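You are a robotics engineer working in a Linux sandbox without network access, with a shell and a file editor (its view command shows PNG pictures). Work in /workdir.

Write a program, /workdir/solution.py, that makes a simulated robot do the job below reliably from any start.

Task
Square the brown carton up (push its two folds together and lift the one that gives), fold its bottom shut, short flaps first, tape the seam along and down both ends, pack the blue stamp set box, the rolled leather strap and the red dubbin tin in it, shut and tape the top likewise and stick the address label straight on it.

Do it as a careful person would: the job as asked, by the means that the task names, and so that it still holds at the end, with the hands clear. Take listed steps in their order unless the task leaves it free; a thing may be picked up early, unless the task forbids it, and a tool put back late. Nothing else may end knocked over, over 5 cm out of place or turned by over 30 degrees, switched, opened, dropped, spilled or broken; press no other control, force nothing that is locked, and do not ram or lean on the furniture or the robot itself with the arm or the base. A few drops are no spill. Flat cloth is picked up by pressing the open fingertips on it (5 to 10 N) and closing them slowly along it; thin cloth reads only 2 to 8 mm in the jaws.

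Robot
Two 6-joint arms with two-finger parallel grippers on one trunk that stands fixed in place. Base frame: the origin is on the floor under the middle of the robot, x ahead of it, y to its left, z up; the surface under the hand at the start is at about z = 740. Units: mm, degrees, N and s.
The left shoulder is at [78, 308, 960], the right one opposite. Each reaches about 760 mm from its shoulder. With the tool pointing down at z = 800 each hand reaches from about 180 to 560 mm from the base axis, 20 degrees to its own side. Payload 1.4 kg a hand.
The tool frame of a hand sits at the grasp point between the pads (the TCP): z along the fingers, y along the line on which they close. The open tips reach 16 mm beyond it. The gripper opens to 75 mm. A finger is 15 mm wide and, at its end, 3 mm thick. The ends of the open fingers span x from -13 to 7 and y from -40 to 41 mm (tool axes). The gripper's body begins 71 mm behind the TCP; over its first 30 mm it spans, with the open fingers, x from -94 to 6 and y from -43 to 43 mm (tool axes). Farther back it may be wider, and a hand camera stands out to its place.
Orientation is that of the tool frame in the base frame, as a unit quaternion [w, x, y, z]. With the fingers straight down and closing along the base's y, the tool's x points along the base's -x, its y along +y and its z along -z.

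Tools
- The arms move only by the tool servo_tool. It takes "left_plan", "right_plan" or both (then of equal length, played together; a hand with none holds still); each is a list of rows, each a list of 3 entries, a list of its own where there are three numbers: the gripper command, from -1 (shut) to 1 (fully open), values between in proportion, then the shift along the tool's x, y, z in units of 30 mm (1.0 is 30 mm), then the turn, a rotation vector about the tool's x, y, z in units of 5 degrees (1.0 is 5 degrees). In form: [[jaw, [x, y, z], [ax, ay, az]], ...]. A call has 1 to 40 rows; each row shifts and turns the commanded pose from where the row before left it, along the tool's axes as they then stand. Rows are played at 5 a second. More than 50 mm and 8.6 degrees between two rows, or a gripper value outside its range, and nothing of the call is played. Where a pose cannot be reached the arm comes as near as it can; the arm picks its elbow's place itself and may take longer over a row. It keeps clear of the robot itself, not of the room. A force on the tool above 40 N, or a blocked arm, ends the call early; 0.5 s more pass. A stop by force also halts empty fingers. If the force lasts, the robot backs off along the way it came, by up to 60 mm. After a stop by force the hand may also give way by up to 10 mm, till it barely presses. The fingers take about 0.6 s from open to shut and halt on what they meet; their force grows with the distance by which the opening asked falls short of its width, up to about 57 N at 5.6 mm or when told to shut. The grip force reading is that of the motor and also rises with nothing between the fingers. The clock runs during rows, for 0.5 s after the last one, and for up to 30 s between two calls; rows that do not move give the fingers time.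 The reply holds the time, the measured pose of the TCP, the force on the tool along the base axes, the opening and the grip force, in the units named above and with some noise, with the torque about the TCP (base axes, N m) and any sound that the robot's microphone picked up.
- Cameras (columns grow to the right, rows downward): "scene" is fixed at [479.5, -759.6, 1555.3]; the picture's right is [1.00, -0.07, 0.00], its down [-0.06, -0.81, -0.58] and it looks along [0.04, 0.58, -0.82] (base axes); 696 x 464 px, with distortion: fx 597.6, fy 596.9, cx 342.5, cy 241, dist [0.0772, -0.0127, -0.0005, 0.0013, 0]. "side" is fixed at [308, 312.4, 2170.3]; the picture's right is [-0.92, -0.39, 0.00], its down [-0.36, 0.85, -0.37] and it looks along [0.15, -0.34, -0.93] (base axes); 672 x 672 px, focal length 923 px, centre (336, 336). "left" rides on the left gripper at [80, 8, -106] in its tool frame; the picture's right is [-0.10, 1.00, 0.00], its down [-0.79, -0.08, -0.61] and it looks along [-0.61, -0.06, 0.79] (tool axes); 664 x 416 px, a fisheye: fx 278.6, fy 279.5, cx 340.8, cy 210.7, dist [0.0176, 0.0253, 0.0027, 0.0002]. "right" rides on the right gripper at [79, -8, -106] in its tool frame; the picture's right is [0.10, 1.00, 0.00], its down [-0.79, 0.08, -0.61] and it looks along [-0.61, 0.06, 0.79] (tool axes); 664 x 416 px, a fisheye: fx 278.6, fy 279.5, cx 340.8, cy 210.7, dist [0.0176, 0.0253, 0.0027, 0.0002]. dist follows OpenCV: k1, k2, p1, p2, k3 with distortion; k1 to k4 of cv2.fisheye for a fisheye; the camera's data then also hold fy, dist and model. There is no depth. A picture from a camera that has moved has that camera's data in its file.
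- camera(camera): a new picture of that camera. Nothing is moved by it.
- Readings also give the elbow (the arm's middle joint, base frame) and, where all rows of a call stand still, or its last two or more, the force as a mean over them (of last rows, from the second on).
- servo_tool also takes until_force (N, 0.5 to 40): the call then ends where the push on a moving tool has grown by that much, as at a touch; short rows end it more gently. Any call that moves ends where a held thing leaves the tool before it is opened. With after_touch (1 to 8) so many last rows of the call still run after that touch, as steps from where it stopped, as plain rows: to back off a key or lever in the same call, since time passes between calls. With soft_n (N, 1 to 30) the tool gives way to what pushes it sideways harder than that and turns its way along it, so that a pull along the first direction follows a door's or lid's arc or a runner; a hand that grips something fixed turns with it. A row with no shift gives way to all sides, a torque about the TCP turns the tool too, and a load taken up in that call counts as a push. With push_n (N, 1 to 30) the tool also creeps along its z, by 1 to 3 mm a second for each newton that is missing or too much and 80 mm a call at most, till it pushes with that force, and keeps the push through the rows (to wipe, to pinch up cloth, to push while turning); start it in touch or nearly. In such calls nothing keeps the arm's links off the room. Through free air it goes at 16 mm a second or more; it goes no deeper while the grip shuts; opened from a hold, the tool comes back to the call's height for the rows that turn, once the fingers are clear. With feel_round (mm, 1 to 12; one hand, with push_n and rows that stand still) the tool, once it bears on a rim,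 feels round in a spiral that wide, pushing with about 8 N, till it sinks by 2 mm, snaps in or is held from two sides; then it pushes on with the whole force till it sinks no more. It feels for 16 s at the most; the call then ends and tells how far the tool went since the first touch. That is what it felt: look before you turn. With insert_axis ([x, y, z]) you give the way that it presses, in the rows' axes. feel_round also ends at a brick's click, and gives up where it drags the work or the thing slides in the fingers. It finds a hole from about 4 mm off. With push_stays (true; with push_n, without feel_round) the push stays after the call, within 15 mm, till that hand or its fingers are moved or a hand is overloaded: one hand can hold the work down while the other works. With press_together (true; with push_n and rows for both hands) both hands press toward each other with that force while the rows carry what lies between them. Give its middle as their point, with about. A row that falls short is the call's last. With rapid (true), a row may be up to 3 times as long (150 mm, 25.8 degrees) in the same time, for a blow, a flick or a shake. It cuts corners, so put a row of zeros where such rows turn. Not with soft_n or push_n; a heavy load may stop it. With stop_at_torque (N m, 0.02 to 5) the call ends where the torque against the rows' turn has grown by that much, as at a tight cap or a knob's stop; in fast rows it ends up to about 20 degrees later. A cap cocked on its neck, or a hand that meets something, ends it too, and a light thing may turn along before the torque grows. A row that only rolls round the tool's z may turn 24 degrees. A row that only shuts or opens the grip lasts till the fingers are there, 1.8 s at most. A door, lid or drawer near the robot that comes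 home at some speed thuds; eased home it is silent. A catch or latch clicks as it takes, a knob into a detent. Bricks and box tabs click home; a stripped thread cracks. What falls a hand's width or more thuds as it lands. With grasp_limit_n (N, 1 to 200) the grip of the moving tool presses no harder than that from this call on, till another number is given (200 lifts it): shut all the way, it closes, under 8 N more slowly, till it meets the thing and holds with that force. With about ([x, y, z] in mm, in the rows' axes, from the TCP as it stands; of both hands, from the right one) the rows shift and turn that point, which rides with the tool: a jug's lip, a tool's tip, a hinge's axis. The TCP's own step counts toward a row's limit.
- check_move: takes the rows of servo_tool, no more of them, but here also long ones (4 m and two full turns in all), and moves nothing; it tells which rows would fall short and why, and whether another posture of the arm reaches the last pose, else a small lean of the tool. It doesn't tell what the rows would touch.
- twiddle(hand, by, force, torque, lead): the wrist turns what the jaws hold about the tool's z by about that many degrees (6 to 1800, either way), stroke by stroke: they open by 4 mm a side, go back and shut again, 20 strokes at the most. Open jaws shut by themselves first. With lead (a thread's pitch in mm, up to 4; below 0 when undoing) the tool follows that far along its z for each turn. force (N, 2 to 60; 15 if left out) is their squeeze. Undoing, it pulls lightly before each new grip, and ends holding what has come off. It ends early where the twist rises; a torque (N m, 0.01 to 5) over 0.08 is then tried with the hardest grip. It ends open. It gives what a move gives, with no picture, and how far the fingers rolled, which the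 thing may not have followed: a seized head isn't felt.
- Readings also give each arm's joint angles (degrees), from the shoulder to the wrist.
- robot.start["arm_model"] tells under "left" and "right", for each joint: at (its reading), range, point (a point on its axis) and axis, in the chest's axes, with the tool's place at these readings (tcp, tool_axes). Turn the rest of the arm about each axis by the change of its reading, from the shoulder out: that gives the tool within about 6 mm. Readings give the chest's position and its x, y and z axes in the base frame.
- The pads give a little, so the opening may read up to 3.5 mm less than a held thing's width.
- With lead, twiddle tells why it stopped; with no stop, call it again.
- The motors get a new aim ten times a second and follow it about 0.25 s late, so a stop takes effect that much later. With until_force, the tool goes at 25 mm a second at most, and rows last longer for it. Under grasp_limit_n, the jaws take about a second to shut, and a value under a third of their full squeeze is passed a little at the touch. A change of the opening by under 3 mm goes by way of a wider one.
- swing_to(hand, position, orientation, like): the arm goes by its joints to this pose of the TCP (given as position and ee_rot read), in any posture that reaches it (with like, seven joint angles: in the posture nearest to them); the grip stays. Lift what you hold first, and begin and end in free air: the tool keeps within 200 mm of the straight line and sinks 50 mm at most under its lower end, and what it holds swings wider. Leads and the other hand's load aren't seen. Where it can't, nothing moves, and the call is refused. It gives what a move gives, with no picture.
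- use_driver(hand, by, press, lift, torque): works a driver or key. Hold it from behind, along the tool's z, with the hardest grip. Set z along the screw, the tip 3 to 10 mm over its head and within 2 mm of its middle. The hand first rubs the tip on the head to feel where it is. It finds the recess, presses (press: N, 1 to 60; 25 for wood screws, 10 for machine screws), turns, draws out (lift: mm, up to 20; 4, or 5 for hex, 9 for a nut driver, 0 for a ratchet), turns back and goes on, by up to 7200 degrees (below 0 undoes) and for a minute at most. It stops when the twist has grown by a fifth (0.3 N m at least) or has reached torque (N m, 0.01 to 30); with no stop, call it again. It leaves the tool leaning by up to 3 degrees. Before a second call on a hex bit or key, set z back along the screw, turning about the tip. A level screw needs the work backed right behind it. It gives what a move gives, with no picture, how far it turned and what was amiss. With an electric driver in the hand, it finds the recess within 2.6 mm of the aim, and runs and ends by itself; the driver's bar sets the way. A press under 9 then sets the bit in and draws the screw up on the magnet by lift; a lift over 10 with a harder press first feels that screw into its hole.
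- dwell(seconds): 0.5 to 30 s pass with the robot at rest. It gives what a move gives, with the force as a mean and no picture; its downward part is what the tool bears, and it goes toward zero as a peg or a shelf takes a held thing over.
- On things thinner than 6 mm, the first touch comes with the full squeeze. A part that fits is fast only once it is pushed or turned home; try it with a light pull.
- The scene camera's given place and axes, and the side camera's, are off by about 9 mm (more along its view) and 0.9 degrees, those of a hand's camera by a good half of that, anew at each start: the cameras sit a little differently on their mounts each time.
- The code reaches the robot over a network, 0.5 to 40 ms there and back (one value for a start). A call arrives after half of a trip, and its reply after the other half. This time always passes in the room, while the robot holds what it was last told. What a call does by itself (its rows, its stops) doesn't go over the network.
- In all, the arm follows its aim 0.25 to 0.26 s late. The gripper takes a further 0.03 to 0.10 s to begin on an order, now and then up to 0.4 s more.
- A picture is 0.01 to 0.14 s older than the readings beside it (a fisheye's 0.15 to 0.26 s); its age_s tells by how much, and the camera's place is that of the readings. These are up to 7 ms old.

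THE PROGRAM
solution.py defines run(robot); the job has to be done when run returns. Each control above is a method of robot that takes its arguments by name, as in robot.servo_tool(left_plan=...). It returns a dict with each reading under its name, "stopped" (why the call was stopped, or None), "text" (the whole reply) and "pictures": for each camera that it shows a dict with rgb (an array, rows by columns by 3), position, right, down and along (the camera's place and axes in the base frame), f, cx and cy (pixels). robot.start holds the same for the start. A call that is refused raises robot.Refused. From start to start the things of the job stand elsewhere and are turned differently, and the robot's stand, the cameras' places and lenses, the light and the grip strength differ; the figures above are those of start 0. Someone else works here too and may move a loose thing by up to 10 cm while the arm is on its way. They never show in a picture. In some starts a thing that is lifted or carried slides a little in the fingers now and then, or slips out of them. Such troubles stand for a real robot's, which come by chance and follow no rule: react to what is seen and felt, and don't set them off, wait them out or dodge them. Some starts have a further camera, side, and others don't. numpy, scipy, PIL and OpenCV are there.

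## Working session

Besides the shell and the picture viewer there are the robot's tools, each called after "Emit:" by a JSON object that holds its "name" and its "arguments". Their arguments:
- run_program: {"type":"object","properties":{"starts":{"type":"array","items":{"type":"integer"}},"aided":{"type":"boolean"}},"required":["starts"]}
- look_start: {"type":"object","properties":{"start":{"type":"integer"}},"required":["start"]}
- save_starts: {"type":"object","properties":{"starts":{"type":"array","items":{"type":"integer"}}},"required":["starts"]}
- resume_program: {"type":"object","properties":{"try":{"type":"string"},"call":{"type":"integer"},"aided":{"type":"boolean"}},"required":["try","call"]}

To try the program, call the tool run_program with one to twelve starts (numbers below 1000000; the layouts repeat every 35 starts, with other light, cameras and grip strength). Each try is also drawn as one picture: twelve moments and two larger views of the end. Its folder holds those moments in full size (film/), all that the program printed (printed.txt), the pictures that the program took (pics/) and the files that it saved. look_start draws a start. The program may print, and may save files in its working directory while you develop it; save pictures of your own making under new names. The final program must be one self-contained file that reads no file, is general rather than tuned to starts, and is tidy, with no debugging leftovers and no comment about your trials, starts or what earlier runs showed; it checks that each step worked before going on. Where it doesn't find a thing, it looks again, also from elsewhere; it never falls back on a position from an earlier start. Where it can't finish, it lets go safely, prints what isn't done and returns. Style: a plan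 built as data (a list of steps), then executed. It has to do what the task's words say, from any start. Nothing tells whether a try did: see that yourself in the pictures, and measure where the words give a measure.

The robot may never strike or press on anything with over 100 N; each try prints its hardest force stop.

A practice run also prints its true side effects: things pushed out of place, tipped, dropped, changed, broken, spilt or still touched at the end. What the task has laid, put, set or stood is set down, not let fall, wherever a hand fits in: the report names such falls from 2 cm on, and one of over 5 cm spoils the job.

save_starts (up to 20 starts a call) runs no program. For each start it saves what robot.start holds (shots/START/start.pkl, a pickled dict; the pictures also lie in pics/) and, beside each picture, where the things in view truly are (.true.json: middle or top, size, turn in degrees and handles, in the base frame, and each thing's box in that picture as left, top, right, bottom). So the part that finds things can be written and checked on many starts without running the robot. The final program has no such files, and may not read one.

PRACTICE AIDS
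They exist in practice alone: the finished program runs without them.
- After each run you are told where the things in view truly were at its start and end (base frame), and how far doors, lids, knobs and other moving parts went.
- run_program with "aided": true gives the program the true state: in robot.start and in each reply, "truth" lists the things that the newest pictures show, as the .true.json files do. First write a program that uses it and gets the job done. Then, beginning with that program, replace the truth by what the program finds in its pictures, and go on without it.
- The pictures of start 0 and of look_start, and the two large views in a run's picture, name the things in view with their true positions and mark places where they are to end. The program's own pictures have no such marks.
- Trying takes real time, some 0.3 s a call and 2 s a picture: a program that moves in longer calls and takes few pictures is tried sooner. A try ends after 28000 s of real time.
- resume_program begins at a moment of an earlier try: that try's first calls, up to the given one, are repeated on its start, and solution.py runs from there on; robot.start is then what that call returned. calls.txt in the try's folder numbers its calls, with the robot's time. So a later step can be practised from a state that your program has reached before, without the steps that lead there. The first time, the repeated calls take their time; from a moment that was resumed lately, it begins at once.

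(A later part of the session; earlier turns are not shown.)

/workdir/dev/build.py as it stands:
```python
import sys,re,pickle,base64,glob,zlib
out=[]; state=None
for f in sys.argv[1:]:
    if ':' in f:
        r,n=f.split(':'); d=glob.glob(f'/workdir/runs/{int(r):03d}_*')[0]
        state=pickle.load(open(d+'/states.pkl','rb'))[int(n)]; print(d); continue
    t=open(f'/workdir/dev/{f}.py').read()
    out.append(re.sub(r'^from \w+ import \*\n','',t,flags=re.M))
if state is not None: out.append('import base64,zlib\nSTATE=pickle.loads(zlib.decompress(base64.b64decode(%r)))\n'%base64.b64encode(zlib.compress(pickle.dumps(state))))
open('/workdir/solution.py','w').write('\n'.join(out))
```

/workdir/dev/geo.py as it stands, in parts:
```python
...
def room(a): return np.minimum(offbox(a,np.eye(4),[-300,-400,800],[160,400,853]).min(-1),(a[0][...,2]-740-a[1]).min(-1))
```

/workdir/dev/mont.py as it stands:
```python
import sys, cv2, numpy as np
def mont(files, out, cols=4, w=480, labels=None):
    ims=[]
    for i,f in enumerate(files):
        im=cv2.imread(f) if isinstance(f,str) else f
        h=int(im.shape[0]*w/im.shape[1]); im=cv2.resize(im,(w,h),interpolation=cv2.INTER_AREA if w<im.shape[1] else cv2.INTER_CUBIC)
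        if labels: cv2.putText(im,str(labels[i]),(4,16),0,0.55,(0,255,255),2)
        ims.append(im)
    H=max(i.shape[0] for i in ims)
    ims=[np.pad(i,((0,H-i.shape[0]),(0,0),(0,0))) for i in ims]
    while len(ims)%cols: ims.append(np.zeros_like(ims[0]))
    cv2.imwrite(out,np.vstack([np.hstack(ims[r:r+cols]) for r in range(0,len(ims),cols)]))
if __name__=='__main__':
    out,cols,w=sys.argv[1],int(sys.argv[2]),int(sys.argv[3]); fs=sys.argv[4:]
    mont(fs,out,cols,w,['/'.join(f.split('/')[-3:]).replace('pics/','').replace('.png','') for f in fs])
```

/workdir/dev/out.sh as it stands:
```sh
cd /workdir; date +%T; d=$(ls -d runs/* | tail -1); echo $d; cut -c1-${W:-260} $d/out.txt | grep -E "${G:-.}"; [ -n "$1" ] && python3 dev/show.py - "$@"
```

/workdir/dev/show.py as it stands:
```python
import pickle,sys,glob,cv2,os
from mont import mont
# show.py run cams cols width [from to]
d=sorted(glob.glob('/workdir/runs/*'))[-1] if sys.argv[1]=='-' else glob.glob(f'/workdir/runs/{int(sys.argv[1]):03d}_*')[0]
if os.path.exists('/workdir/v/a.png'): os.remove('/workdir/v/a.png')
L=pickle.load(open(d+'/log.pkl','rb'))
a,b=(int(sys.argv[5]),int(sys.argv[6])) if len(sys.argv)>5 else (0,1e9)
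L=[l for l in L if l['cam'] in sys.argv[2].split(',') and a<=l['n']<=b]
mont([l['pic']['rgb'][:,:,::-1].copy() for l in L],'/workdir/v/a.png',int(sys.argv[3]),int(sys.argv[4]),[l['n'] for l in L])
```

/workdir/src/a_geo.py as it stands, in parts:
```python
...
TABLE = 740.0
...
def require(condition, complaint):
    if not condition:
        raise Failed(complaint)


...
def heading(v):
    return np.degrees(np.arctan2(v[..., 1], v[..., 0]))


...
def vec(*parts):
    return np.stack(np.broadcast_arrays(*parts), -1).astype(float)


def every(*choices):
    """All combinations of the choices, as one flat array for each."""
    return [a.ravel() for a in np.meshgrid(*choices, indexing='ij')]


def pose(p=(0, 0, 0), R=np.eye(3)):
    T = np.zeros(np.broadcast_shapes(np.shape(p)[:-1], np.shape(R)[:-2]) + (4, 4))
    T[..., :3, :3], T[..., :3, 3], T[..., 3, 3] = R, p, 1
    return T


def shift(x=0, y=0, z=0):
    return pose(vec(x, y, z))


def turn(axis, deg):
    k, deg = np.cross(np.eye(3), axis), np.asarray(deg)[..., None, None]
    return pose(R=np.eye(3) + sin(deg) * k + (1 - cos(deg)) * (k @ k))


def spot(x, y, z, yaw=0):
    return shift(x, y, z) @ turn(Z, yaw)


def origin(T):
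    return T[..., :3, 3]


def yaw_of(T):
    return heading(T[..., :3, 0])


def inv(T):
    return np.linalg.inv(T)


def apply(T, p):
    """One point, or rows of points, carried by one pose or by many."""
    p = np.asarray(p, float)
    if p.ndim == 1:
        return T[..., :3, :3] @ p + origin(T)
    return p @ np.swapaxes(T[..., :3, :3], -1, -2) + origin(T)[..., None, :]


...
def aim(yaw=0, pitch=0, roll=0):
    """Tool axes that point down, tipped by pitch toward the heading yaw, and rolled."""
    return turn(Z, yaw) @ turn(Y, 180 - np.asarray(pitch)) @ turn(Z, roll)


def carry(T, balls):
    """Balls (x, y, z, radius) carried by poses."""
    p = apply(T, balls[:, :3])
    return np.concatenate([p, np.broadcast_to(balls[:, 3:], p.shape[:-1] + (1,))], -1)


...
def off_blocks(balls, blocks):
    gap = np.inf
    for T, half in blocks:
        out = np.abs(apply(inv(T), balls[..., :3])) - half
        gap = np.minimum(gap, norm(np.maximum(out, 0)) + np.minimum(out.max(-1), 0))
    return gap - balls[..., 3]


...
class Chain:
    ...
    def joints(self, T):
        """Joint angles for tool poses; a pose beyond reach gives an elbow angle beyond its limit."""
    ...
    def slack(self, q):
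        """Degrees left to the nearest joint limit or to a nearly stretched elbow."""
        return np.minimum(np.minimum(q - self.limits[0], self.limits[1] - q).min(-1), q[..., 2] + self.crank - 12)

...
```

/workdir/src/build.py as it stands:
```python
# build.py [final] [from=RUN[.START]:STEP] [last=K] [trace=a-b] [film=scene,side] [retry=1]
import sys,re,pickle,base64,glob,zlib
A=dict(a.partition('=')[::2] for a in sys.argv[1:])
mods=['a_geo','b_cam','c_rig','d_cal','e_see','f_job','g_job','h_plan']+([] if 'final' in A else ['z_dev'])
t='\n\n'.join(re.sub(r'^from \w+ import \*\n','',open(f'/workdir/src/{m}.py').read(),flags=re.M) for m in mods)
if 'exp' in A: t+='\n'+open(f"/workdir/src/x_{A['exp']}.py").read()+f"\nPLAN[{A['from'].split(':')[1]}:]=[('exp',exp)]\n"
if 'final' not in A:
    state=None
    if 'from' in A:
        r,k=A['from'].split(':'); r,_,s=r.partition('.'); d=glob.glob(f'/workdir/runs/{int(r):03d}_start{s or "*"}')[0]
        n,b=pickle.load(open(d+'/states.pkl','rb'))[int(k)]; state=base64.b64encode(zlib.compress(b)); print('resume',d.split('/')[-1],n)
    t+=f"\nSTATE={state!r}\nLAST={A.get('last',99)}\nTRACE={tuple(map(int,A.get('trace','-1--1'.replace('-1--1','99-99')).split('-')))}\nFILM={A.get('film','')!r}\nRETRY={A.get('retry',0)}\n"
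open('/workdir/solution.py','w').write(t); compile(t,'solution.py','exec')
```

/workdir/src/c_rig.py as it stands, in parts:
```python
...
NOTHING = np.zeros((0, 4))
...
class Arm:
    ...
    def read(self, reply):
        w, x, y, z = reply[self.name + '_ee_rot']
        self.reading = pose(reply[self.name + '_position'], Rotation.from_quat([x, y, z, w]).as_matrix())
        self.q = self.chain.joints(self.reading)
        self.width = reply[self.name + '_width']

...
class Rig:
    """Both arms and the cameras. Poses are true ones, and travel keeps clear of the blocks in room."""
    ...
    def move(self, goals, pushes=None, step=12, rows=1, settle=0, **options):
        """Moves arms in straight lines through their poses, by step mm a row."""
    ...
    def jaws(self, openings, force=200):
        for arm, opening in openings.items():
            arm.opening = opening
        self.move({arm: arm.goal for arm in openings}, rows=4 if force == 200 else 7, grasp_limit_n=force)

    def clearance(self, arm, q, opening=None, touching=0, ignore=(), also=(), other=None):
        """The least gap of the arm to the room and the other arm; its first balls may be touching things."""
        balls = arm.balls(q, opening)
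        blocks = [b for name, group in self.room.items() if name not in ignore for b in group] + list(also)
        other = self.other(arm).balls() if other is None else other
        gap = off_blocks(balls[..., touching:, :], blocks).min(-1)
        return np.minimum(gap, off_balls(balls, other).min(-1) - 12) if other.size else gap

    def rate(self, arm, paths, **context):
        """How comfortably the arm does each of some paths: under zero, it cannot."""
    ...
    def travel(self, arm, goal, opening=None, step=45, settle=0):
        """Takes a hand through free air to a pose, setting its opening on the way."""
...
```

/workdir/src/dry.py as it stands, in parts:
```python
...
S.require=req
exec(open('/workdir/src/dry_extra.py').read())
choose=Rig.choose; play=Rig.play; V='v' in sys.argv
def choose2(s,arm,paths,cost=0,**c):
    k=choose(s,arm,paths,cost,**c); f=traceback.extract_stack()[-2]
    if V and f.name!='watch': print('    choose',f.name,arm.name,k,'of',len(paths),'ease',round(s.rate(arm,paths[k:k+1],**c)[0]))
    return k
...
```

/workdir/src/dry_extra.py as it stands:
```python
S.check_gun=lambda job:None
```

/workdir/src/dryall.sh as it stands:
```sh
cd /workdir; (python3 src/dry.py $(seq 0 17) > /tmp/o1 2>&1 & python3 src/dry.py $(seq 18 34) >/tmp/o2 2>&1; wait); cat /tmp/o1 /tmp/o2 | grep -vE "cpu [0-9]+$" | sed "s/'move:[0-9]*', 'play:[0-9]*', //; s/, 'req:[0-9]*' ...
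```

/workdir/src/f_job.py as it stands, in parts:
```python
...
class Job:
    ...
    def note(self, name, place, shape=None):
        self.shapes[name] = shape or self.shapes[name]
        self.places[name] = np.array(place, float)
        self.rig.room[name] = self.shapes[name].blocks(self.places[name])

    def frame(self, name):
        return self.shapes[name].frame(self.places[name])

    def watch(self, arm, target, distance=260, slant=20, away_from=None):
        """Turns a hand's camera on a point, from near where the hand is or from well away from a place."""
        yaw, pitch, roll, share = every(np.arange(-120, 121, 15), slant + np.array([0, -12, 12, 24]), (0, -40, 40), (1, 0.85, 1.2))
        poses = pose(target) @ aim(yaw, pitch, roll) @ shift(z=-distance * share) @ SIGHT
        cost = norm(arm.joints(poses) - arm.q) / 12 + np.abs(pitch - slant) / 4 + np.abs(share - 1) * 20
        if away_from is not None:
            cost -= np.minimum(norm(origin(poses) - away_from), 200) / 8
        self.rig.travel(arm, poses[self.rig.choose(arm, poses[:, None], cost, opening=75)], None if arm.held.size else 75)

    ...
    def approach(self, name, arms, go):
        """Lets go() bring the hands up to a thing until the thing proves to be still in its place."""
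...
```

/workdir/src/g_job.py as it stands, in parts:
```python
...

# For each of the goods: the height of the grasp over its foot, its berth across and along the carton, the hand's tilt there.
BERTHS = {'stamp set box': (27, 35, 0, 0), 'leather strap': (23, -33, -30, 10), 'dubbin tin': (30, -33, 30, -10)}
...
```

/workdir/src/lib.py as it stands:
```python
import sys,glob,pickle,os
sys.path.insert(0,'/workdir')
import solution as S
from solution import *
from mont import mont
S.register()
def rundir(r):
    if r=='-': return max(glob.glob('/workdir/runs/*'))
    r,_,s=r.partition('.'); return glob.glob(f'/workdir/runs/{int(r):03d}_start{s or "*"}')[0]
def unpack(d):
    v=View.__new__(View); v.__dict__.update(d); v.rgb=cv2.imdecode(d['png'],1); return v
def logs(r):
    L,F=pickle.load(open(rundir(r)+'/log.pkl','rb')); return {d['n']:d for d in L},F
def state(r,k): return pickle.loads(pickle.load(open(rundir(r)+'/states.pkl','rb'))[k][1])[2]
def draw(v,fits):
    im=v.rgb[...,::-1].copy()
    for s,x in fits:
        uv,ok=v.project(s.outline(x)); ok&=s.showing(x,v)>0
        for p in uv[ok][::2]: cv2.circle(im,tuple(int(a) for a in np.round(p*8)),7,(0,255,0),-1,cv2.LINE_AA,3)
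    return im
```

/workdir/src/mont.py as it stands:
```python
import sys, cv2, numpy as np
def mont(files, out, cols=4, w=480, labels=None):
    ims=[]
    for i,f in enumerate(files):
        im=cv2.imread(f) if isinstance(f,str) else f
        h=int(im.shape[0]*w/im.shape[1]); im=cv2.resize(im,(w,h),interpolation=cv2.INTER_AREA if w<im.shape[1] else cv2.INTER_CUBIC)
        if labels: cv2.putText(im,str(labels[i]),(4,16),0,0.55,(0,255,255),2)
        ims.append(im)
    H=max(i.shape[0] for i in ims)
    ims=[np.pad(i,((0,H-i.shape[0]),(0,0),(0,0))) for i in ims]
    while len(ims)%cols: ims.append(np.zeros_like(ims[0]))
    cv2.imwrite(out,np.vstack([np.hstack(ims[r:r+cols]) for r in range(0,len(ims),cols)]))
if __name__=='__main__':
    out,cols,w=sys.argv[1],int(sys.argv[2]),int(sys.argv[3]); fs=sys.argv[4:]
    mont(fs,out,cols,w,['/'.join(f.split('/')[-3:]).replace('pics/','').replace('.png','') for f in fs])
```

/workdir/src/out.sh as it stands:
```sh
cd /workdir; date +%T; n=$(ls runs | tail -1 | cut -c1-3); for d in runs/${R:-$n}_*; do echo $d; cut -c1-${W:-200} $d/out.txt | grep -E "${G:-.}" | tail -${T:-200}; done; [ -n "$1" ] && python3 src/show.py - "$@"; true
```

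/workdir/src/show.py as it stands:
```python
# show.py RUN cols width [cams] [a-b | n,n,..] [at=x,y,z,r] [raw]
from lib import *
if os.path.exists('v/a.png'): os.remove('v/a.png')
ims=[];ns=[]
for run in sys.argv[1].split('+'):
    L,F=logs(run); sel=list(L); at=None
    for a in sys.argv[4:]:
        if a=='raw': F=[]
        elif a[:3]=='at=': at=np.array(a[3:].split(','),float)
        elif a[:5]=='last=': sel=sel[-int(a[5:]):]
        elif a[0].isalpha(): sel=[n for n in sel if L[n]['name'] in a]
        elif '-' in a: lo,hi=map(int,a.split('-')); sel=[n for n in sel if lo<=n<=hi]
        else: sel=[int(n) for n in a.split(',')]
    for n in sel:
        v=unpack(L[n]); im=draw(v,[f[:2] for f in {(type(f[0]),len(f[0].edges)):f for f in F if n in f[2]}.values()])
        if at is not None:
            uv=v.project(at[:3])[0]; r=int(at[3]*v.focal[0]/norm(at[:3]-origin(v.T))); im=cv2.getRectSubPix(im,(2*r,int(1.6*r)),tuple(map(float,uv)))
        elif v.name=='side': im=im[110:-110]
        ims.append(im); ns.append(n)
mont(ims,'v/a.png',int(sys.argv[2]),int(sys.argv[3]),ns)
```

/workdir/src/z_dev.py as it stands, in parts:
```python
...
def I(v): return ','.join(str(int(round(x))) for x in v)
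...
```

```bash
cd /workdir && python3 - <<'E'
import re
t=open('src/g_job.py').read()
i=t.index('# For each of the goods')
t=t[:i]+'''# For each of the goods: the height of the grasp over its foot, the hand's pitches, its berth across and along the carton.
BERTHS = {'stamp set box': (27, (0, -6), 36, 0), 'leather strap': (23, (12, 6), -34, -30), 'dubbin tin': (30, (-8, -14), -34, 30)}
CARTON_FLOOR = TABLE + 8


def footing(job, places):
    """The frames at the feet of things that stand at these places, on the tray or on the table."""
    x, y, yaw = np.moveaxis(places, -1, 0)
    on_tray = (np.abs(apply(inv(job.frame('tray')), vec(x, y, 0))) < 85).all(-1)
    return spot(x, y, TABLE + 4 * on_tray, yaw)


def grasps_on(name, pitches):
    return shift(z=BERTHS[name][0]) @ aim(*every(np.arange(90, 450, 180 if name == 'stamp set box' else 15), pitches))


def body_of(name):
    """Balls that cover one of the goods."""
    if name == 'stamp set box':
        return vec(*every((-10, 10), (-40, 0, 40), 18, 18))
    return np.array([(0, 0, 19, 30.0)])


def down_to(poses):
    return shift(z=np.array([85, 40, 0])) @ poses[..., None, :, :]


def pick(job, arm, name, pitches):
    rig, grasps = job.rig, grasps_on(name, pitches)

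    def way_in():
        paths = down_to(footing(job, job.places[name]) @ grasps)
        return paths[rig.choose(arm, paths, np.arange(len(paths)) % len(pitches) * 4, opening=72, ignore=[name, 'tray', 'table'])]
    job.approach(name, [arm], lambda: rig.travel(arm, way_in()[0], 72))
    path = way_in()
    rig.move({arm: path[1]}, step=20, settle=1)
    rig.move({arm: path[2]}, settle=1)
    rig.jaws({arm: 0}, force=20)
    require(42 < arm.width < 57, f'the {name} is not in the hand')
    job.grasp[arm] = inv(footing(job, job.places[name])) @ path[2]
    arm.held = carry(inv(job.grasp[arm]), body_of(name))
    del rig.room[name]
    rig.move({arm: path[0]}, step=15)


def set_down(job, arm, name, path):
    """Brings a thing down a path, lets go of it there and goes back."""
    rig = job.rig
    rig.move({arm: path[1:-1]}, step=15, settle=1)
    rig.move({arm: path[-1]}, step=8)
    require(arm.width > 40, f'the {name} has slipped out')
    foot, arm.held = path[-1] @ inv(job.grasp[arm]), NOTHING
    job.note(name, np.r_[origin(foot)[:2], yaw_of(foot)])
    rig.jaws({arm: arm.width + 11})
    rig.move({arm: path[-2::-1]}, step=18)


def ease_of_fetching(job, name, feet):
    paths = down_to(feet[:, None] @ grasps_on(name, BERTHS[name][1]))[:, :, ::2]
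    return job.rig.rate(job.right, paths, opening=72, ignore=[name, 'tray', 'table'], other=NOTHING).max(-1)


def hand_over(job, name):
    """The left hand stands a thing where the right one can take it: on the tray, or on the table beside the tray."""
    rig, left = job.rig, job.left
    tray = job.frame('tray')
    x, y, yaw = every(np.arange(-66, 30, 12), np.arange(-300, 50, 12), np.arange(0, 180, 15) if name == 'stamp set box' else 0)
    feet = footing(job, np.c_[apply(tray, vec(x, y, 0))[:, :2], yaw + yaw_of(tray)])
    balls = carry(feet, body_of(name))
    on_tray = (np.abs(apply(inv(tray), balls[..., :3])[..., :2]) + balls[..., 3:] < (82, 77)).all((1, 2))
    beside = (off_blocks(balls * [1, 1, 0, 1] + [0, 0, TABLE + 6, 0], rig.room['tray']) > 6) & (balls[..., 0] > tray[0, 3] - 85)
    others = [b for thing, group in rig.room.items() if thing not in (name, 'tray', 'table') for b in group]
    feet = feet[(on_tray | beside.all(1)) & (off_blocks(balls, others).min(1) > 8) & (np.abs(origin(feet)[:, 1]) < 110)]
    ease = ease_of_fetching(job, name, feet)
    require((ease > 2).any(), f'there is no place to hand the {name} over')
    job.rest(job.right)
    pick(job, left, name, (0, 15, -15, 30))
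    turns = turn(Z, np.arange(0, 360, 180 if name == 'stamp set box' else 30))
    paths = down_to(feet[ease > 2, None] @ turns @ job.grasp[left]).reshape(-1, 3, 4, 4)
    path = paths[rig.choose(left, paths, -np.repeat(ease[ease > 2], len(turns)), opening=64, ignore=['tray', 'table'])]
    rig.travel(left, path[0], step=30)
    set_down(job, left, name, path)


def pack(job, name):
    rig, right = job.rig, job.right
    height, pitches, across, along = BERTHS[name]
    if ease_of_fetching(job, name, footing(job, job.places[name][None]))[0] < 4:
        hand_over(job, name)
    job.rest(job.left)
    pick(job, right, name, pitches)
    rise, share = np.array([(195, 0.92), (145, 0.85), (95, 0.7), (45, 0.5), (0, 0)]).T
    twist, drift, tilt = (a[:, None] for a in every((-6, 0) if name == 'stamp set box' else (0, 7, 14), (-5, 0, 5, 10), (5, 12, 19, 26)))
    upright = pose(R=job.grasp[right][:3, :3])
    upright = turn(Z, -heading(upright[:3, 1])) @ upright
    floor = spot(*job.places['carton'][:2], CARTON_FLOOR + height, job.places['carton'][2])
    paths = floor @ shift(across + (drift - across) * share, along, rise) @ turn(Y, -tilt * share ** 1.5) @ turn(Z, twist) @ upright
    path = paths[rig.choose(right, paths, opening=60, ignore=['table', 'carton', *BERTHS], also=rig.room['carton'][:8])]
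    rig.travel(right, path[0], step=30, settle=1)
    set_down(job, right, name, path)
'''
open('src/g_job.py','w').write(t)
t=open('src/f_job.py').read()
t=t.replace('''    def watch(self, arm''','''    def rest(self, arm):
        self.rig.travel(arm, shift(290, 400 if arm is self.left else -450, 980) @ aim(0, 10))

    def watch(self, arm''')
open('src/f_job.py','w').write(t)
open('src/dry_extra.py','w').write('''S.check_gun=lambda job:None
HARD=HARD+('no place',)
jaws0=Rig.jaws
def jaws2(s,o,force=200): jaws0(s,{a:50 if force==20 else w for a,w in o.items()},force)
Rig.jaws=jaws2
''')
E
python3 src/build.py && python3 src/dry.py 1 v | tail -32
```

```text
0 find the things 34 {'slack': (3, 'r', 962)}
    choose paths left 5 of 75 ease 24
    choose paths right 5 of 75 ease 24
    choose paths left 5 of 75 ease 24
    choose paths right 5 of 75 ease 24
1 square the carton up 74 {'slack': (11, 'r', 1053), 'room': (24, 'l', 1024)}
    choose way_in right 0 of 5 ease 25
    choose way_in right 0 of 5 ease 25
2 lay the tape gun ready 86 {'slack': (20, 'r', 500), 'room': (35, 'r', 1106)}
    choose turn_over left 16 of 108 ease 23
    choose turn_over right 10 of 21 ease 25
3 stand the carton bottom up 114 {'slack': (18, 'l', 500), 'room': (21, 'l', 500)}
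4 fold the bottom shut 158 {'slack': (7, 'r', 500), 'room': (73, 'r', 500), 'arms': (29, 'l', 1219)}
    choose way_in right 0 of 1 ease 25
    choose way_in right 0 of 1 ease 25
5 tape the bottom 232 {'slack': (27, 'r', 500), 'arms': (18, 'r', 500), 'room': (26, 'r', 1106)}
    choose turn_over left 96 of 108 ease 25
    choose turn_over right 10 of 21 ease 25
6 lay the carton on its side 261 {'slack': (22, 'r', 500), 'room': (25, 'r', 1082)}
    choose turn_over left 17 of 108 ease 21
    choose turn_over right 7 of 21 ease 17
7 stand the carton upright 288 {'slack': (13, 'r', 1082), 'room': (24, 'r', 1082)}
    choose way_in left 4 of 8 ease 14
    choose way_in left 4 of 8 ease 14
    choose hand_over left 10 of 1520 ease 25
    choose way_in right 0 of 4 ease 25
    choose way_in right 0 of 4 ease 25
1 FAIL 8 Failed('the right hand has no room to work') ['pack:1362', 'choose:452', 'req:30']
```

```bash
cd /workdir && python3 - <<'E'
t=open('src/dry.py').read()
t=t.replace('''    k=choose(s,arm,paths,cost,**c); f=''','''    try: k=choose(s,arm,paths,cost,**c)
    except Failed:
        e=s.rate(arm,paths,**c); k=e.argmax(); q=arm.joints(paths[k])
        if V: print('    best',k,round(e[k]),'slack',I(arm.chain.slack(q)),'gap',I(s.clearance(arm,q,**c)))
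        raise
    f=''')
open('src/dry.py','w').write(t)
E
python3 src/dry.py 1 v | tail -2
```

```text
    best 0 -6 slack 8,19,27,33,34 gap 55,36,19,14,-6
1 FAIL 8 Failed('the right hand has no room to work') ['pack:1362', 'choose:452', 'req:30']
```

```bash
cd /workdir && python3 - <<'E'
t=open('src/g_job.py').read()
t=t.replace("CARTON_FLOOR + height, job","CARTON_FLOOR + height + 3, job")
t=t.replace("    paths = floor @ shift(across + (drift - across) * share, along, rise) @ turn(Y, -tilt * share ** 1.5) @","    tilt = 0.28 * across * (1 - share) + tilt * share ** 2\n    paths = floor @ shift(across + (drift - across) * share, along, rise) @ turn(Y, -tilt) @")
open('src/g_job.py','w').write(t)
E
python3 src/build.py && python3 src/dry.py 1 v | tail -n +28 | grep -v way_in; sh src/dryall.sh 35
```

```text
    choose pack right 0 of 32 ease 5
8 pack the stamp set box 336 {'slack': (9, 'r', 1319), 'room': (41, 'l', 1301)}
    choose hand_over left 4 of 1416 ease 25
    choose pack right 0 of 48 ease 6
9 pack the leather strap 390 {'slack': (10, 'r', 500), 'room': (42, 'r', 4)}
    choose pack right 34 of 48 ease 12
10 pack the dubbin tin 412 {'slack': (6, 'r', 1307), 'room': (36, 'r', 4)}
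11 fold the top shut 461 {'slack': (12, 'r', 500), 'arms': (29, 'l', 1219), 'room': (27, 'r', 1165)}
12 tape the top 532 {'slack': (27, 'r', 1165), 'arms': (17, 'r', 500), 'room': (26, 'r', 1106)}
13 put the tape gun back 547 {'slack': (28, 'r', 1139), 'room': (35, 'r', 1106)}
1 ok 547 s cpu 11
0 FAIL 7 Failed(the left hand has no room to work) [turn_over:1076, choose:452]
2 FAIL 1 Failed(the right hand cannot reach) [square_up:991, push_folds:1036, lean_over:1053]
3 FAIL 13 Failed(the right hand cannot reach) [return_gun:1149, lay_gun:1134, travel:493, route:458]
4 FAIL 7 Failed(the left hand has no room to work) [turn_over:1076, choose:452]
6 ok 542 s cpu 11 7:room(2, l, 1082)
8 FAIL 13 Failed(the right hand cannot reach) [return_gun:1149, lay_gun:1134, travel:493, route:458]
9 FAIL 7 Failed(the left hand has no room to work) [turn_over:1076, choose:452]
11 FAIL 7 Failed(the left hand has no room to work) [turn_over:1076, choose:452]
13 ok 545 s cpu 11 7:room(1, l, 1082)
14 FAIL 7 Failed(the left hand has no room to work) [turn_over:1076, choose:452]
16 FAIL 8 Failed(there is no place to hand the stamp set box over) [pack:1353, hand_over:1339]
17 FAIL 7 Failed(the left hand has no room to work) [turn_over:1076, choose:452]
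18 ok 516 s cpu 9 7:room(2, l, 1082) 11:room(-16, l, 1204)
19 FAIL 1 Failed(the left hand has no room to work) [square_up:991, push_folds:1021, approach:944, <lambda>:1021, paths:1015, choose:452]
20 FAIL 8 Failed(there is no place to hand the stamp set box over) [pack:1353, hand_over:1339] 7:room(2, l, 1082)
21 FAIL 8 Failed(there is no place to hand the stamp set box over) [pack:1353, hand_over:1339]
22 FAIL 7 Failed(the left hand has no room to work) [turn_over:1076, choose:452]
23 FAIL 13 Failed(the right hand cannot reach) [return_gun:1149, lay_gun:1139]
25 FAIL 13 Failed(the right hand cannot reach) [return_gun:1149, lay_gun:1139]
27 FAIL 7 Failed(the left hand has no room to work) [turn_over:1076, choose:452]
28 FAIL 7 Failed(the left hand has no room to work) [turn_over:1076, choose:452]
29 FAIL 2 Failed(the right hand has no room to work) [park_gun:1143, take_gun:1103, approach:944, <lambda>:1103, way_in:1102, choose:452]
30 FAIL 7 Failed(the left hand has no room to work) [turn_over:1076, choose:452]
31 FAIL 7 Failed(the left hand has no room to work) [turn_over:1076, choose:452]
32 FAIL 7 Failed(the left hand has no room to work) [turn_over:1076, choose:452]
33 FAIL 13 Failed(the right hand cannot reach) [return_gun:1149, lay_gun:1134, travel:493, route:458]
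34 FAIL 1 Failed(the right hand cannot reach) [square_up:991, push_folds:1036, lean_over:1053]
11
```

```bash
cd /workdir && python3 src/build.py from=37:6 trace=6-7
```

```text
resume 037_start1 332
```

Emit:
{"name": "resume_program", "arguments": {"try": "037_start1", "call": 332, "aided": true}}

```text
start 1: the program ran to its end; ended at 588 s after 151 calls; force stops 0; side effects: prize carton right is still touched; prize carton left top is still touched; prize carton right top is still touched; prize carton front top is still touched; picture: runs/041_start1/film.png
truly, at the start (base frame, mm): brown carton middle [424.0, -41.0, 742.0], turned -84.0 degrees; blue stamp set box middle [429.0, 225.0, 762.0], turned -90.0 degrees; brown carton inside top [380.0, -46.0, 828.0], turned -84.0 degrees; rolled leather strap middle [341.0, 268.0, 760.0], turned -90.0 degrees; red dubbin tin middle [341.0, 182.0, 764.0], turned -90.0 degrees; address label middle [537.0, 193.0, 815.0], turned -89.0 degrees; brown carton left bottom flap middle [331.0, -15.0, 749.0], turned to 0.0 degrees (shut 90.0, open 0.0); brown carton front bottom flap middle [331.0, -51.0, 742.0], turned to 0.0 degrees (shut 90.0, open 0.0); brown carton back bottom flap middle [348.0, -220.0, 752.0], turned to 0.0 degrees (shut 90.0, open 0.0); brown carton left wall middle [421.0, -7.0, 749.0], turned to 2.0 degrees (shut 90.0, open 0.0); brown carton right bottom flap middle [355.0, -254.0, 745.0], turned to -0.0 degrees (shut 90.0, open 0.0); brown carton back wall middle [441.0, -211.0, 752.0], turned to 178.0 degrees (shut 90.0, open 0.0); brown carton right wall middle [445.0, -246.0, 745.0], turned to 2.0 degrees (shut 90.0, open 0.0); brown carton left top flap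 middle [510.0, 2.0, 749.0], turned to 0.0 degrees (shut 90.0, open 0.0); brown carton front top flap middle [518.0, -32.0, 742.0], turned to 0.0 degrees (shut 90.0, open 0.0); brown carton back top flap middle [535.0, -201.0, 752.0], turned to 0.0 degrees (shut 90.0, open 0.0)
truly, at the end (base frame, mm): brown carton middle [547.0, -166.0, 792.0], turned -61.0 degrees; blue stamp set box middle [506.0, -191.0, 765.0], turned -69.0 degrees; rolled leather strap middle [451.0, -250.0, 762.0], turned -86.0 degrees; address label middle [537.0, 193.0, 815.0], turned -89.0 degrees; brown carton right wall middle [531.0, -318.0, 792.0], turned to 87.8 degrees (shut 90.0, open 0.0); brown carton right top flap middle [528.0, -311.0, 882.0], turned to 9.6 degrees (shut 90.0, open 0.0); brown carton front top flap middle [547.0, -166.0, 886.0], turned to -0.2 degrees (shut 90.0, open 0.0); brown carton left top flap middle [435.0, -140.0, 851.0], turned to 74.5 degrees (shut 90.0, open 0.0); brown carton right bottom flap middle [509.0, -280.0, 745.0], turned to 89.7 degrees (shut 90.0, open 0.0); brown carton left wall middle [414.0, -104.0, 792.0], turned to 87.8 degrees (shut 90.0, open 0.0); brown carton left bottom flap middle [436.0, -141.0, 745.0], turned to 89.7 degrees (shut 90.0, open 0.0); brown carton front bottom flap middle [509.0, -187.0, 742.0], turned to 90.0 degrees (shut 90.0, open 0.0); brown carton back top flap middle [398.0, -255.0, 886.0], turned to 0.4 degrees (shut 90.0, open 0.0); brown carton back bottom flap middle [436.0, -234.0, 742.0], turned to 90.0 degrees (shut 90.0, open 0.0); brown carton back wall middle [398.0, -255.0, 792.0], turned to 92.2 degrees (shut 90.0, open 0.0); red tape gun middle [403.0, -545.0, 769.0], turned 42.0 degrees
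truly, parts that move: brown carton left bottom flap turns from 90 (shut) to 0 (open) degrees: 0 at the start, 0 to 90 on the way, 89.7 at the end; brown carton front bottom flap turns from 90 (shut) to 0 (open) degrees: 0 at the start, 0 to 90.2 on the way, 90 at the end; brown carton back bottom flap turns from 90 (shut) to 0 (open) degrees: 0 at the start, 0 to 90.2 on the way, 90 at the end; brown carton left wall turns from 90 (shut) to 0 (open) degrees: 2 at the start, 2 to 87.8 on the way, 87.8 at the end; brown carton right bottom flap turns from 90 (shut) to 0 (open) degrees: -0 at the start, -0 to 90 on the way, 89.7 at the end; brown carton back wall turns from 90 (shut) to 0 (open) degrees: 178 at the start, 92.2 to 178 on the way, 92.2 at the end; brown carton right wall turns from 90 (shut) to 0 (open) degrees: 2 at the start, 2 to 87.8 on the way, 87.8 at the end; brown carton left top flap turns from 90 (shut) to 0 (open) degrees: 0 at the start, 0 to 74.5 on the way, 74.5 at the end
```

```bash
cd /workdir && W=170 sh src/out.sh
```

```text
21:40:43
runs/041_start1
    335 turn_over l e0,1,2,0,-1,0 F-1,2,2 w75 r e-2,3,-2,1,1,0 F3,-3,-1 w75
    337 turn_over l e0,1,0,0,0,0 F-3,3,2 w75 r e2,-1,0,0,-1,0 F5,-3,1 w75
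    338 turn_over l e1,1,-1,1,0,0 F-10,13,2 w75 r e0,2,3,0,0,0 F12,-15,3 w73
    339 turn_over l e-1,1,1,0,-1,0 F-5,14,2 w75 r e-6,5,-2,0,1,0 F1,-12,-1 w74
    340 turn_over l e-1,0,5,-1,-1,0 F-5,18,1 w75 r e-5,6,2,1,0,1 F-1,-13,5 w74
    341 turn_over l e1,0,4,-1,0,0 F1,-1,0 w75 r e-2,4,2,2,0,1 F-2,2,1 w75
    342 turn_over l e0,0,0,0,0,0 F3,-2,-2 w75 r e-1,2,-1,0,0,1 F-1,2,2 w75
  see 349 carton 465,-232,8,-3,2,0,-1,0 ev 65,0  | 459,-231,915 y-82 t180 babf=90 fbf=90 lbf=89 lw=87 rbf=89
DONE 6 lay the carton on its side call 350 t=358
    353 turn_over l e0,0,1,0,0,0 F0,2,1 w75 r e-2,3,-2,0,0,0 F2,-2,0 w75
    355 turn_over l e0,0,1,0,0,0 F-3,2,1 w75 r e0,1,1,0,0,0 F2,-3,1 w75
    356 turn_over l e-2,-1,0,0,1,0 F-2,12,2 w75 r e-1,2,0,0,0,0 F4,-14,0 w74
    357 turn_over l e1,0,-1,0,-1,1 F-4,14,1 w75 r e-5,4,-2,0,1,1 F1,-12,0 w74
    358 turn_over l e0,2,0,0,1,0 F-11,18,3 w75 r e-6,3,0,0,1,1 F6,-16,10 w74
    359 turn_over l e0,1,0,0,1,1 F1,0,-2 w75 r e-5,4,1,0,0,1 F-2,0,0 w75
    360 turn_over l e-1,0,1,0,1,0 F1,0,-3 w75 r e-3,5,0,0,0,1 F-6,2,0 w75
  see 367 carton 472,-224,28,-1,0,2,2,1 ev 68,0  | 544,-183,792 y-62 t90 babf=90 fbf=90 lbf=89 lw=87 rbf=89
DONE 7 stand the carton upright call 368 t=390
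  see 374 stamp set box 434,224,1 ev 67,95 
  see 392 stamp set box 322,-9,-181 ev 73,96 
DONE 8 pack the stamp set box call 405 t=455
  see 411 leather strap 346,269,0 ev 89,95 
  see 429 leather strap 322,-69,120 ev 53,95 
DONE 9 pack the leather strap call 443 t=525
  see 449 dubbin tin 347,185,0 ev 79,84 
DONE 10 pack the dubbin tin call 462 t=564
  see 469 carton 485,-227,31,-4,-2,0,3,4 ev 60,0  | 551,-179,792 y-58 t90 babf=90 fbf=90 lbf=89 lw=87
FAIL 478 Failed('the short flaps are not down') ['fold_shut:1201', 'require:22']
```

```bash
cd /workdir && python3 src/show.py 41 3 560 466,467,468,480,481,482 raw
```

```text
(no output)
```

View /workdir/v/a.png

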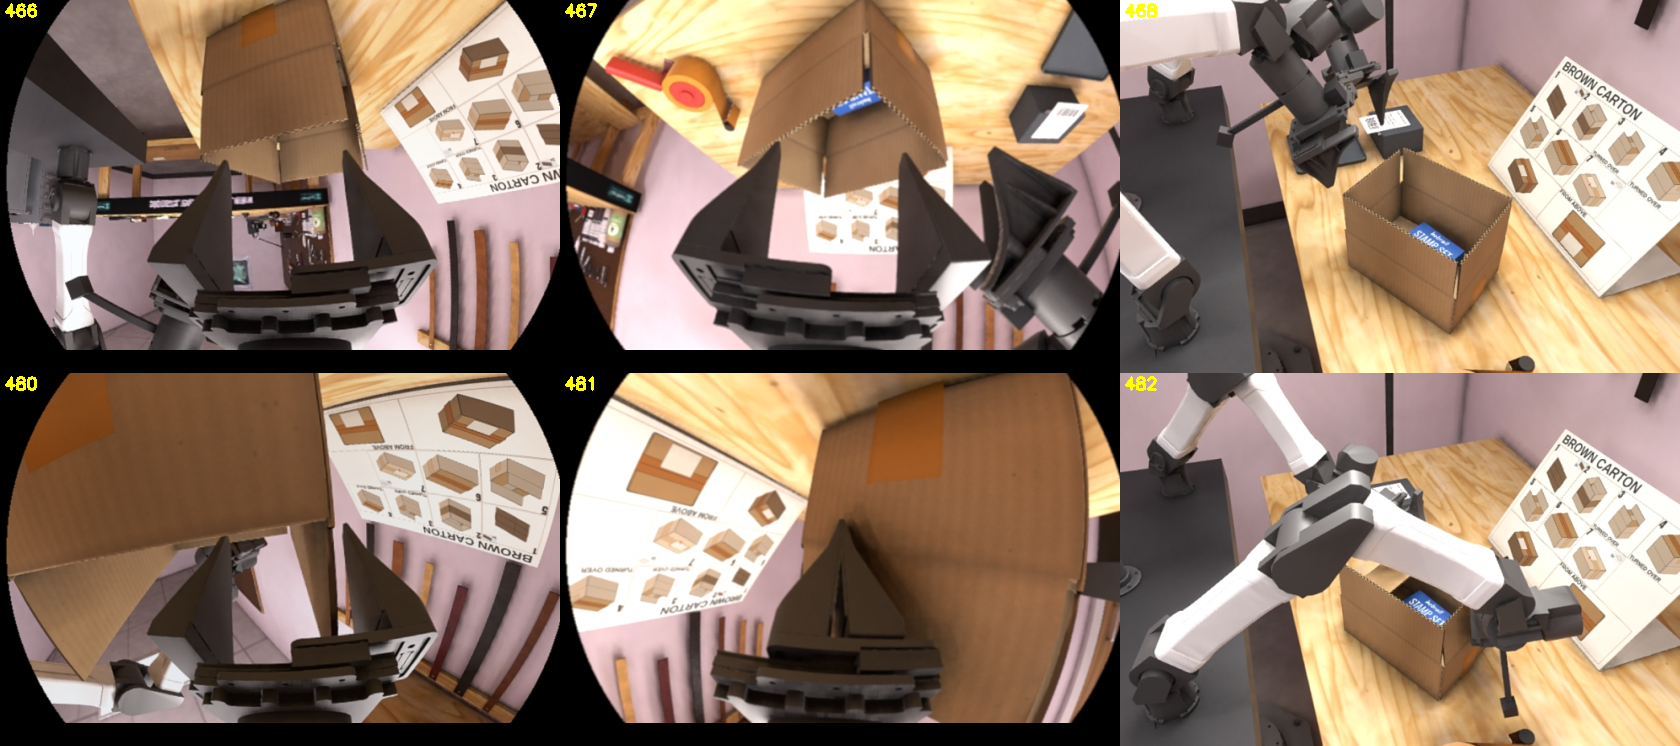

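```bash
cd /workdir && sed -n 470,479p runs/041_start1/calls.txt | cut -c1-260; python3 src/show.py 41 2 700 482,483 at=510,-270,860,170 raw
```

```text
470 573.7 s servo_tool
471 577.7 s servo_tool
472 579.0 s servo_tool
473 579.8 s servo_tool
474 580.9 s servo_tool
475 582.2 s servo_tool
476 583.6 s servo_tool
477 584.9 s servo_tool
478 586.3 s servo_tool
479 587.4 s dwell
```

View /workdir/v/a.png

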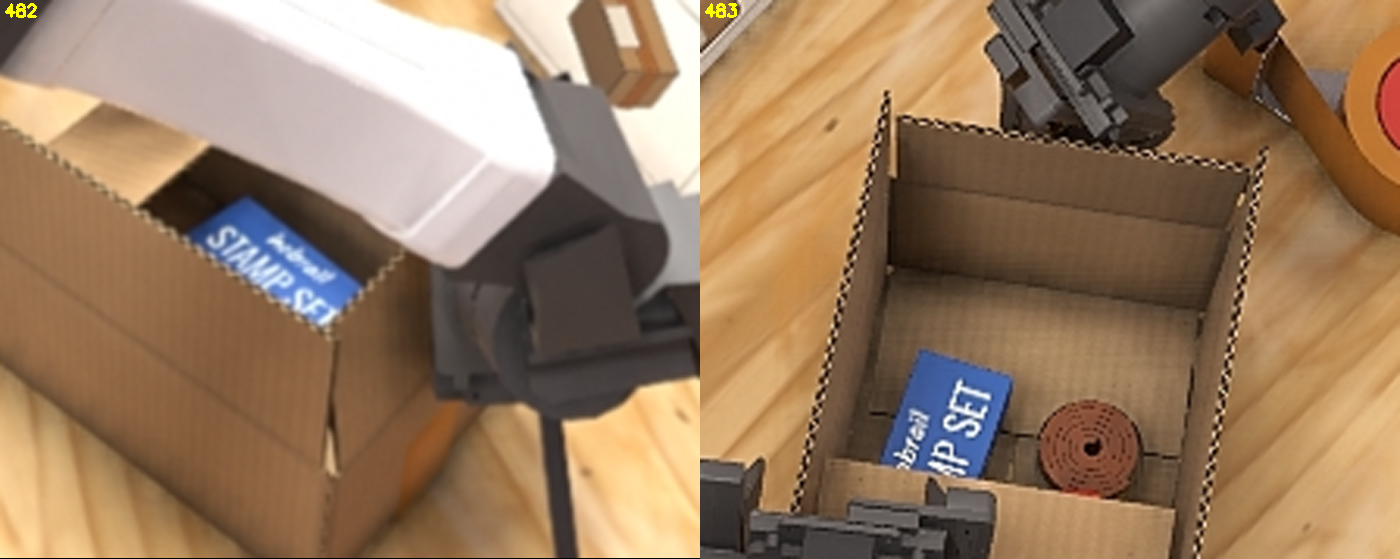

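```bash
cd /workdir && python3 src/build.py from=41:11 trace=11-11 film=side last=11
```

```text
resume 041_start1 462
```

Emit:
{"name": "resume_program", "arguments": {"try": "041_start1", "call": 462, "aided": true}}

```text
start 1: the program ran to its end; ended at 592 s after 27 calls; force stops 0; side effects: prize carton right is still touched; prize carton left top is still touched; prize carton right top is still touched; prize carton front top is still touched; blue stamp set box was let fall 2 cm into its place; picture: runs/042_start1/film.png
truly, at the start (base frame, mm): brown carton middle [424.0, -41.0, 742.0], turned -84.0 degrees; blue stamp set box middle [429.0, 225.0, 762.0], turned -90.0 degrees; brown carton inside top [380.0, -46.0, 828.0], turned -84.0 degrees; rolled leather strap middle [341.0, 268.0, 760.0], turned -90.0 degrees; red dubbin tin middle [341.0, 182.0, 764.0], turned -90.0 degrees; address label middle [537.0, 193.0, 815.0], turned -89.0 degrees; brown carton left bottom flap middle [331.0, -15.0, 749.0], turned to 0.0 degrees (shut 90.0, open 0.0); brown carton front bottom flap middle [331.0, -51.0, 742.0], turned to 0.0 degrees (shut 90.0, open 0.0); brown carton back bottom flap middle [348.0, -220.0, 752.0], turned to 0.0 degrees (shut 90.0, open 0.0); brown carton left wall middle [421.0, -7.0, 749.0], turned to 2.0 degrees (shut 90.0, open 0.0); brown carton right bottom flap middle [355.0, -254.0, 745.0], turned to -0.0 degrees (shut 90.0, open 0.0); brown carton back wall middle [441.0, -211.0, 752.0], turned to 178.0 degrees (shut 90.0, open 0.0); brown carton right wall middle [445.0, -246.0, 745.0], turned to 2.0 degrees (shut 90.0, open 0.0); brown carton left top flap middle [510.0, 2.0, 749.0],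 turned to 0.0 degrees (shut 90.0, open 0.0); brown carton front top flap middle [518.0, -32.0, 742.0], turned to 0.0 degrees (shut 90.0, open 0.0); brown carton back top flap middle [535.0, -201.0, 752.0], turned to 0.0 degrees (shut 90.0, open 0.0)
truly, at the end (base frame, mm): brown carton middle [545.0, -166.0, 792.0], turned -60.0 degrees; blue stamp set box middle [435.0, 227.0, 762.0], turned -89.0 degrees; rolled leather strap middle [452.0, -253.0, 762.0], turned -93.0 degrees; address label middle [537.0, 193.0, 815.0], turned -89.0 degrees; brown carton right wall middle [533.0, -318.0, 792.0], turned to 87.8 degrees (shut 90.0, open 0.0); brown carton right top flap middle [529.0, -311.0, 882.0], turned to 10.4 degrees (shut 90.0, open 0.0); brown carton front top flap middle [545.0, -166.0, 886.0], turned to 0.5 degrees (shut 90.0, open 0.0); brown carton left top flap middle [433.0, -142.0, 851.0], turned to 74.4 degrees (shut 90.0, open 0.0); brown carton right bottom flap middle [510.0, -281.0, 745.0], turned to 89.7 degrees (shut 90.0, open 0.0); brown carton left wall middle [411.0, -107.0, 792.0], turned to 87.8 degrees (shut 90.0, open 0.0); brown carton left bottom flap middle [434.0, -144.0, 745.0], turned to 89.7 degrees (shut 90.0, open 0.0); brown carton front bottom flap middle [508.0, -188.0, 742.0], turned to 90.0 degrees (shut 90.0, open 0.0); brown carton back top flap middle [399.0, -258.0, 886.0], turned to 0.4 degrees (shut 90.0, open 0.0); brown carton back bottom flap middle [436.0, -237.0, 742.0], turned to 90.0 degrees (shut 90.0, open 0.0); brown carton back wall middle [398.0, -259.0, 792.0], turned to 92.2 degrees (shut 90.0, open 0.0); red tape gun middle [403.0, -545.0, 769.0], turned 42.0 degrees
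truly, parts that move: brown carton left bottom flap turns from 90 (shut) to 0 (open) degrees: 0 at the start, 0 to 90 on the way, 89.7 at the end; brown carton front bottom flap turns from 90 (shut) to 0 (open) degrees: 0 at the start, 0 to 90.2 on the way, 90 at the end; brown carton back bottom flap turns from 90 (shut) to 0 (open) degrees: 0 at the start, 0 to 90.2 on the way, 90 at the end; brown carton left wall turns from 90 (shut) to 0 (open) degrees: 2 at the start, 2 to 87.8 on the way, 87.8 at the end; brown carton right bottom flap turns from 90 (shut) to 0 (open) degrees: -0 at the start, -0 to 90 on the way, 89.7 at the end; brown carton back wall turns from 90 (shut) to 0 (open) degrees: 178 at the start, 92.2 to 178 on the way, 92.2 at the end; brown carton right wall turns from 90 (shut) to 0 (open) degrees: 2 at the start, 2 to 87.8 on the way, 87.8 at the end; brown carton left top flap turns from 90 (shut) to 0 (open) degrees: 0 at the start, 0 to 74.4 on the way, 74.4 at the end
```

```bash
cd /workdir && W=170 sh src/out.sh 3 460 side last=11 at=510,-270,860,170 raw
```

```text
21:48:41
runs/042_start1
  see 469 carton 486,-227,33,-4,-1,-1,2,4 ev 58,0  | 550,-177,792 y-57 t90 babf=90 fbf=90 lbf=89 lw=87
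    472 press l e-2,0,-2,-1,0,0 F-2,2,0 w75 r e0,5,-1,0,0,0 F3,-2,0 w0 | 550,-177,792 y-57 t90 fbf=90 lbf=89 lw=87 rbf=89
    475 press l e-1,0,0,0,0,0 F-2,4,2 w75 r e0,2,0,0,0,0 F4,-2,0 w0 | 551,-180,792 y-57 t90 fbf=90 lbf=89 ltf=2 lw=87 rbf=89
    477 press l e-1,2,0,0,0,0 F-4,7,3 w75 r e6,-6,0,-2,-2,0 F2,-5,1 w0 | 551,-180,792 y-57 t90 fbf=90 lbf=89 ltf=20 lw=87 rbf=89 rtf=12
    479 press l e1,1,0,0,0,0 F-3,5,6 w75 r e13,-12,1,-4,-4,0 F1,-6,7 w0 | 551,-180,792 y-57 t90 babf=90 fbf=90 lbf=89 ltf=47 lw=87 rbf=89 rtf=23
    481 press l e3,3,3,0,-1,1 F-7,11,10 w75 r e13,-12,-5,-4,-4,0 F3,-5,6 w0 | 538,-162,792 y-57 t90 babf=90 fbf=90 lbf=89 ltf=74 lw=87 rbf=89 rtf=19
    483 press l e16,1,22,-3,-5,3 F-8,14,15 w75 r e23,-21,-10,-8,-7,0 F5,-8,4 w0 | 545,-166,792 y-60 t90 babf=90 fbf=90 lbf=89 ltf=74 lw=87 rbf=89 rtf=10
FAIL 484 Failed('the short flaps are not down') ['fold_shut:1201', 'require:22']
```

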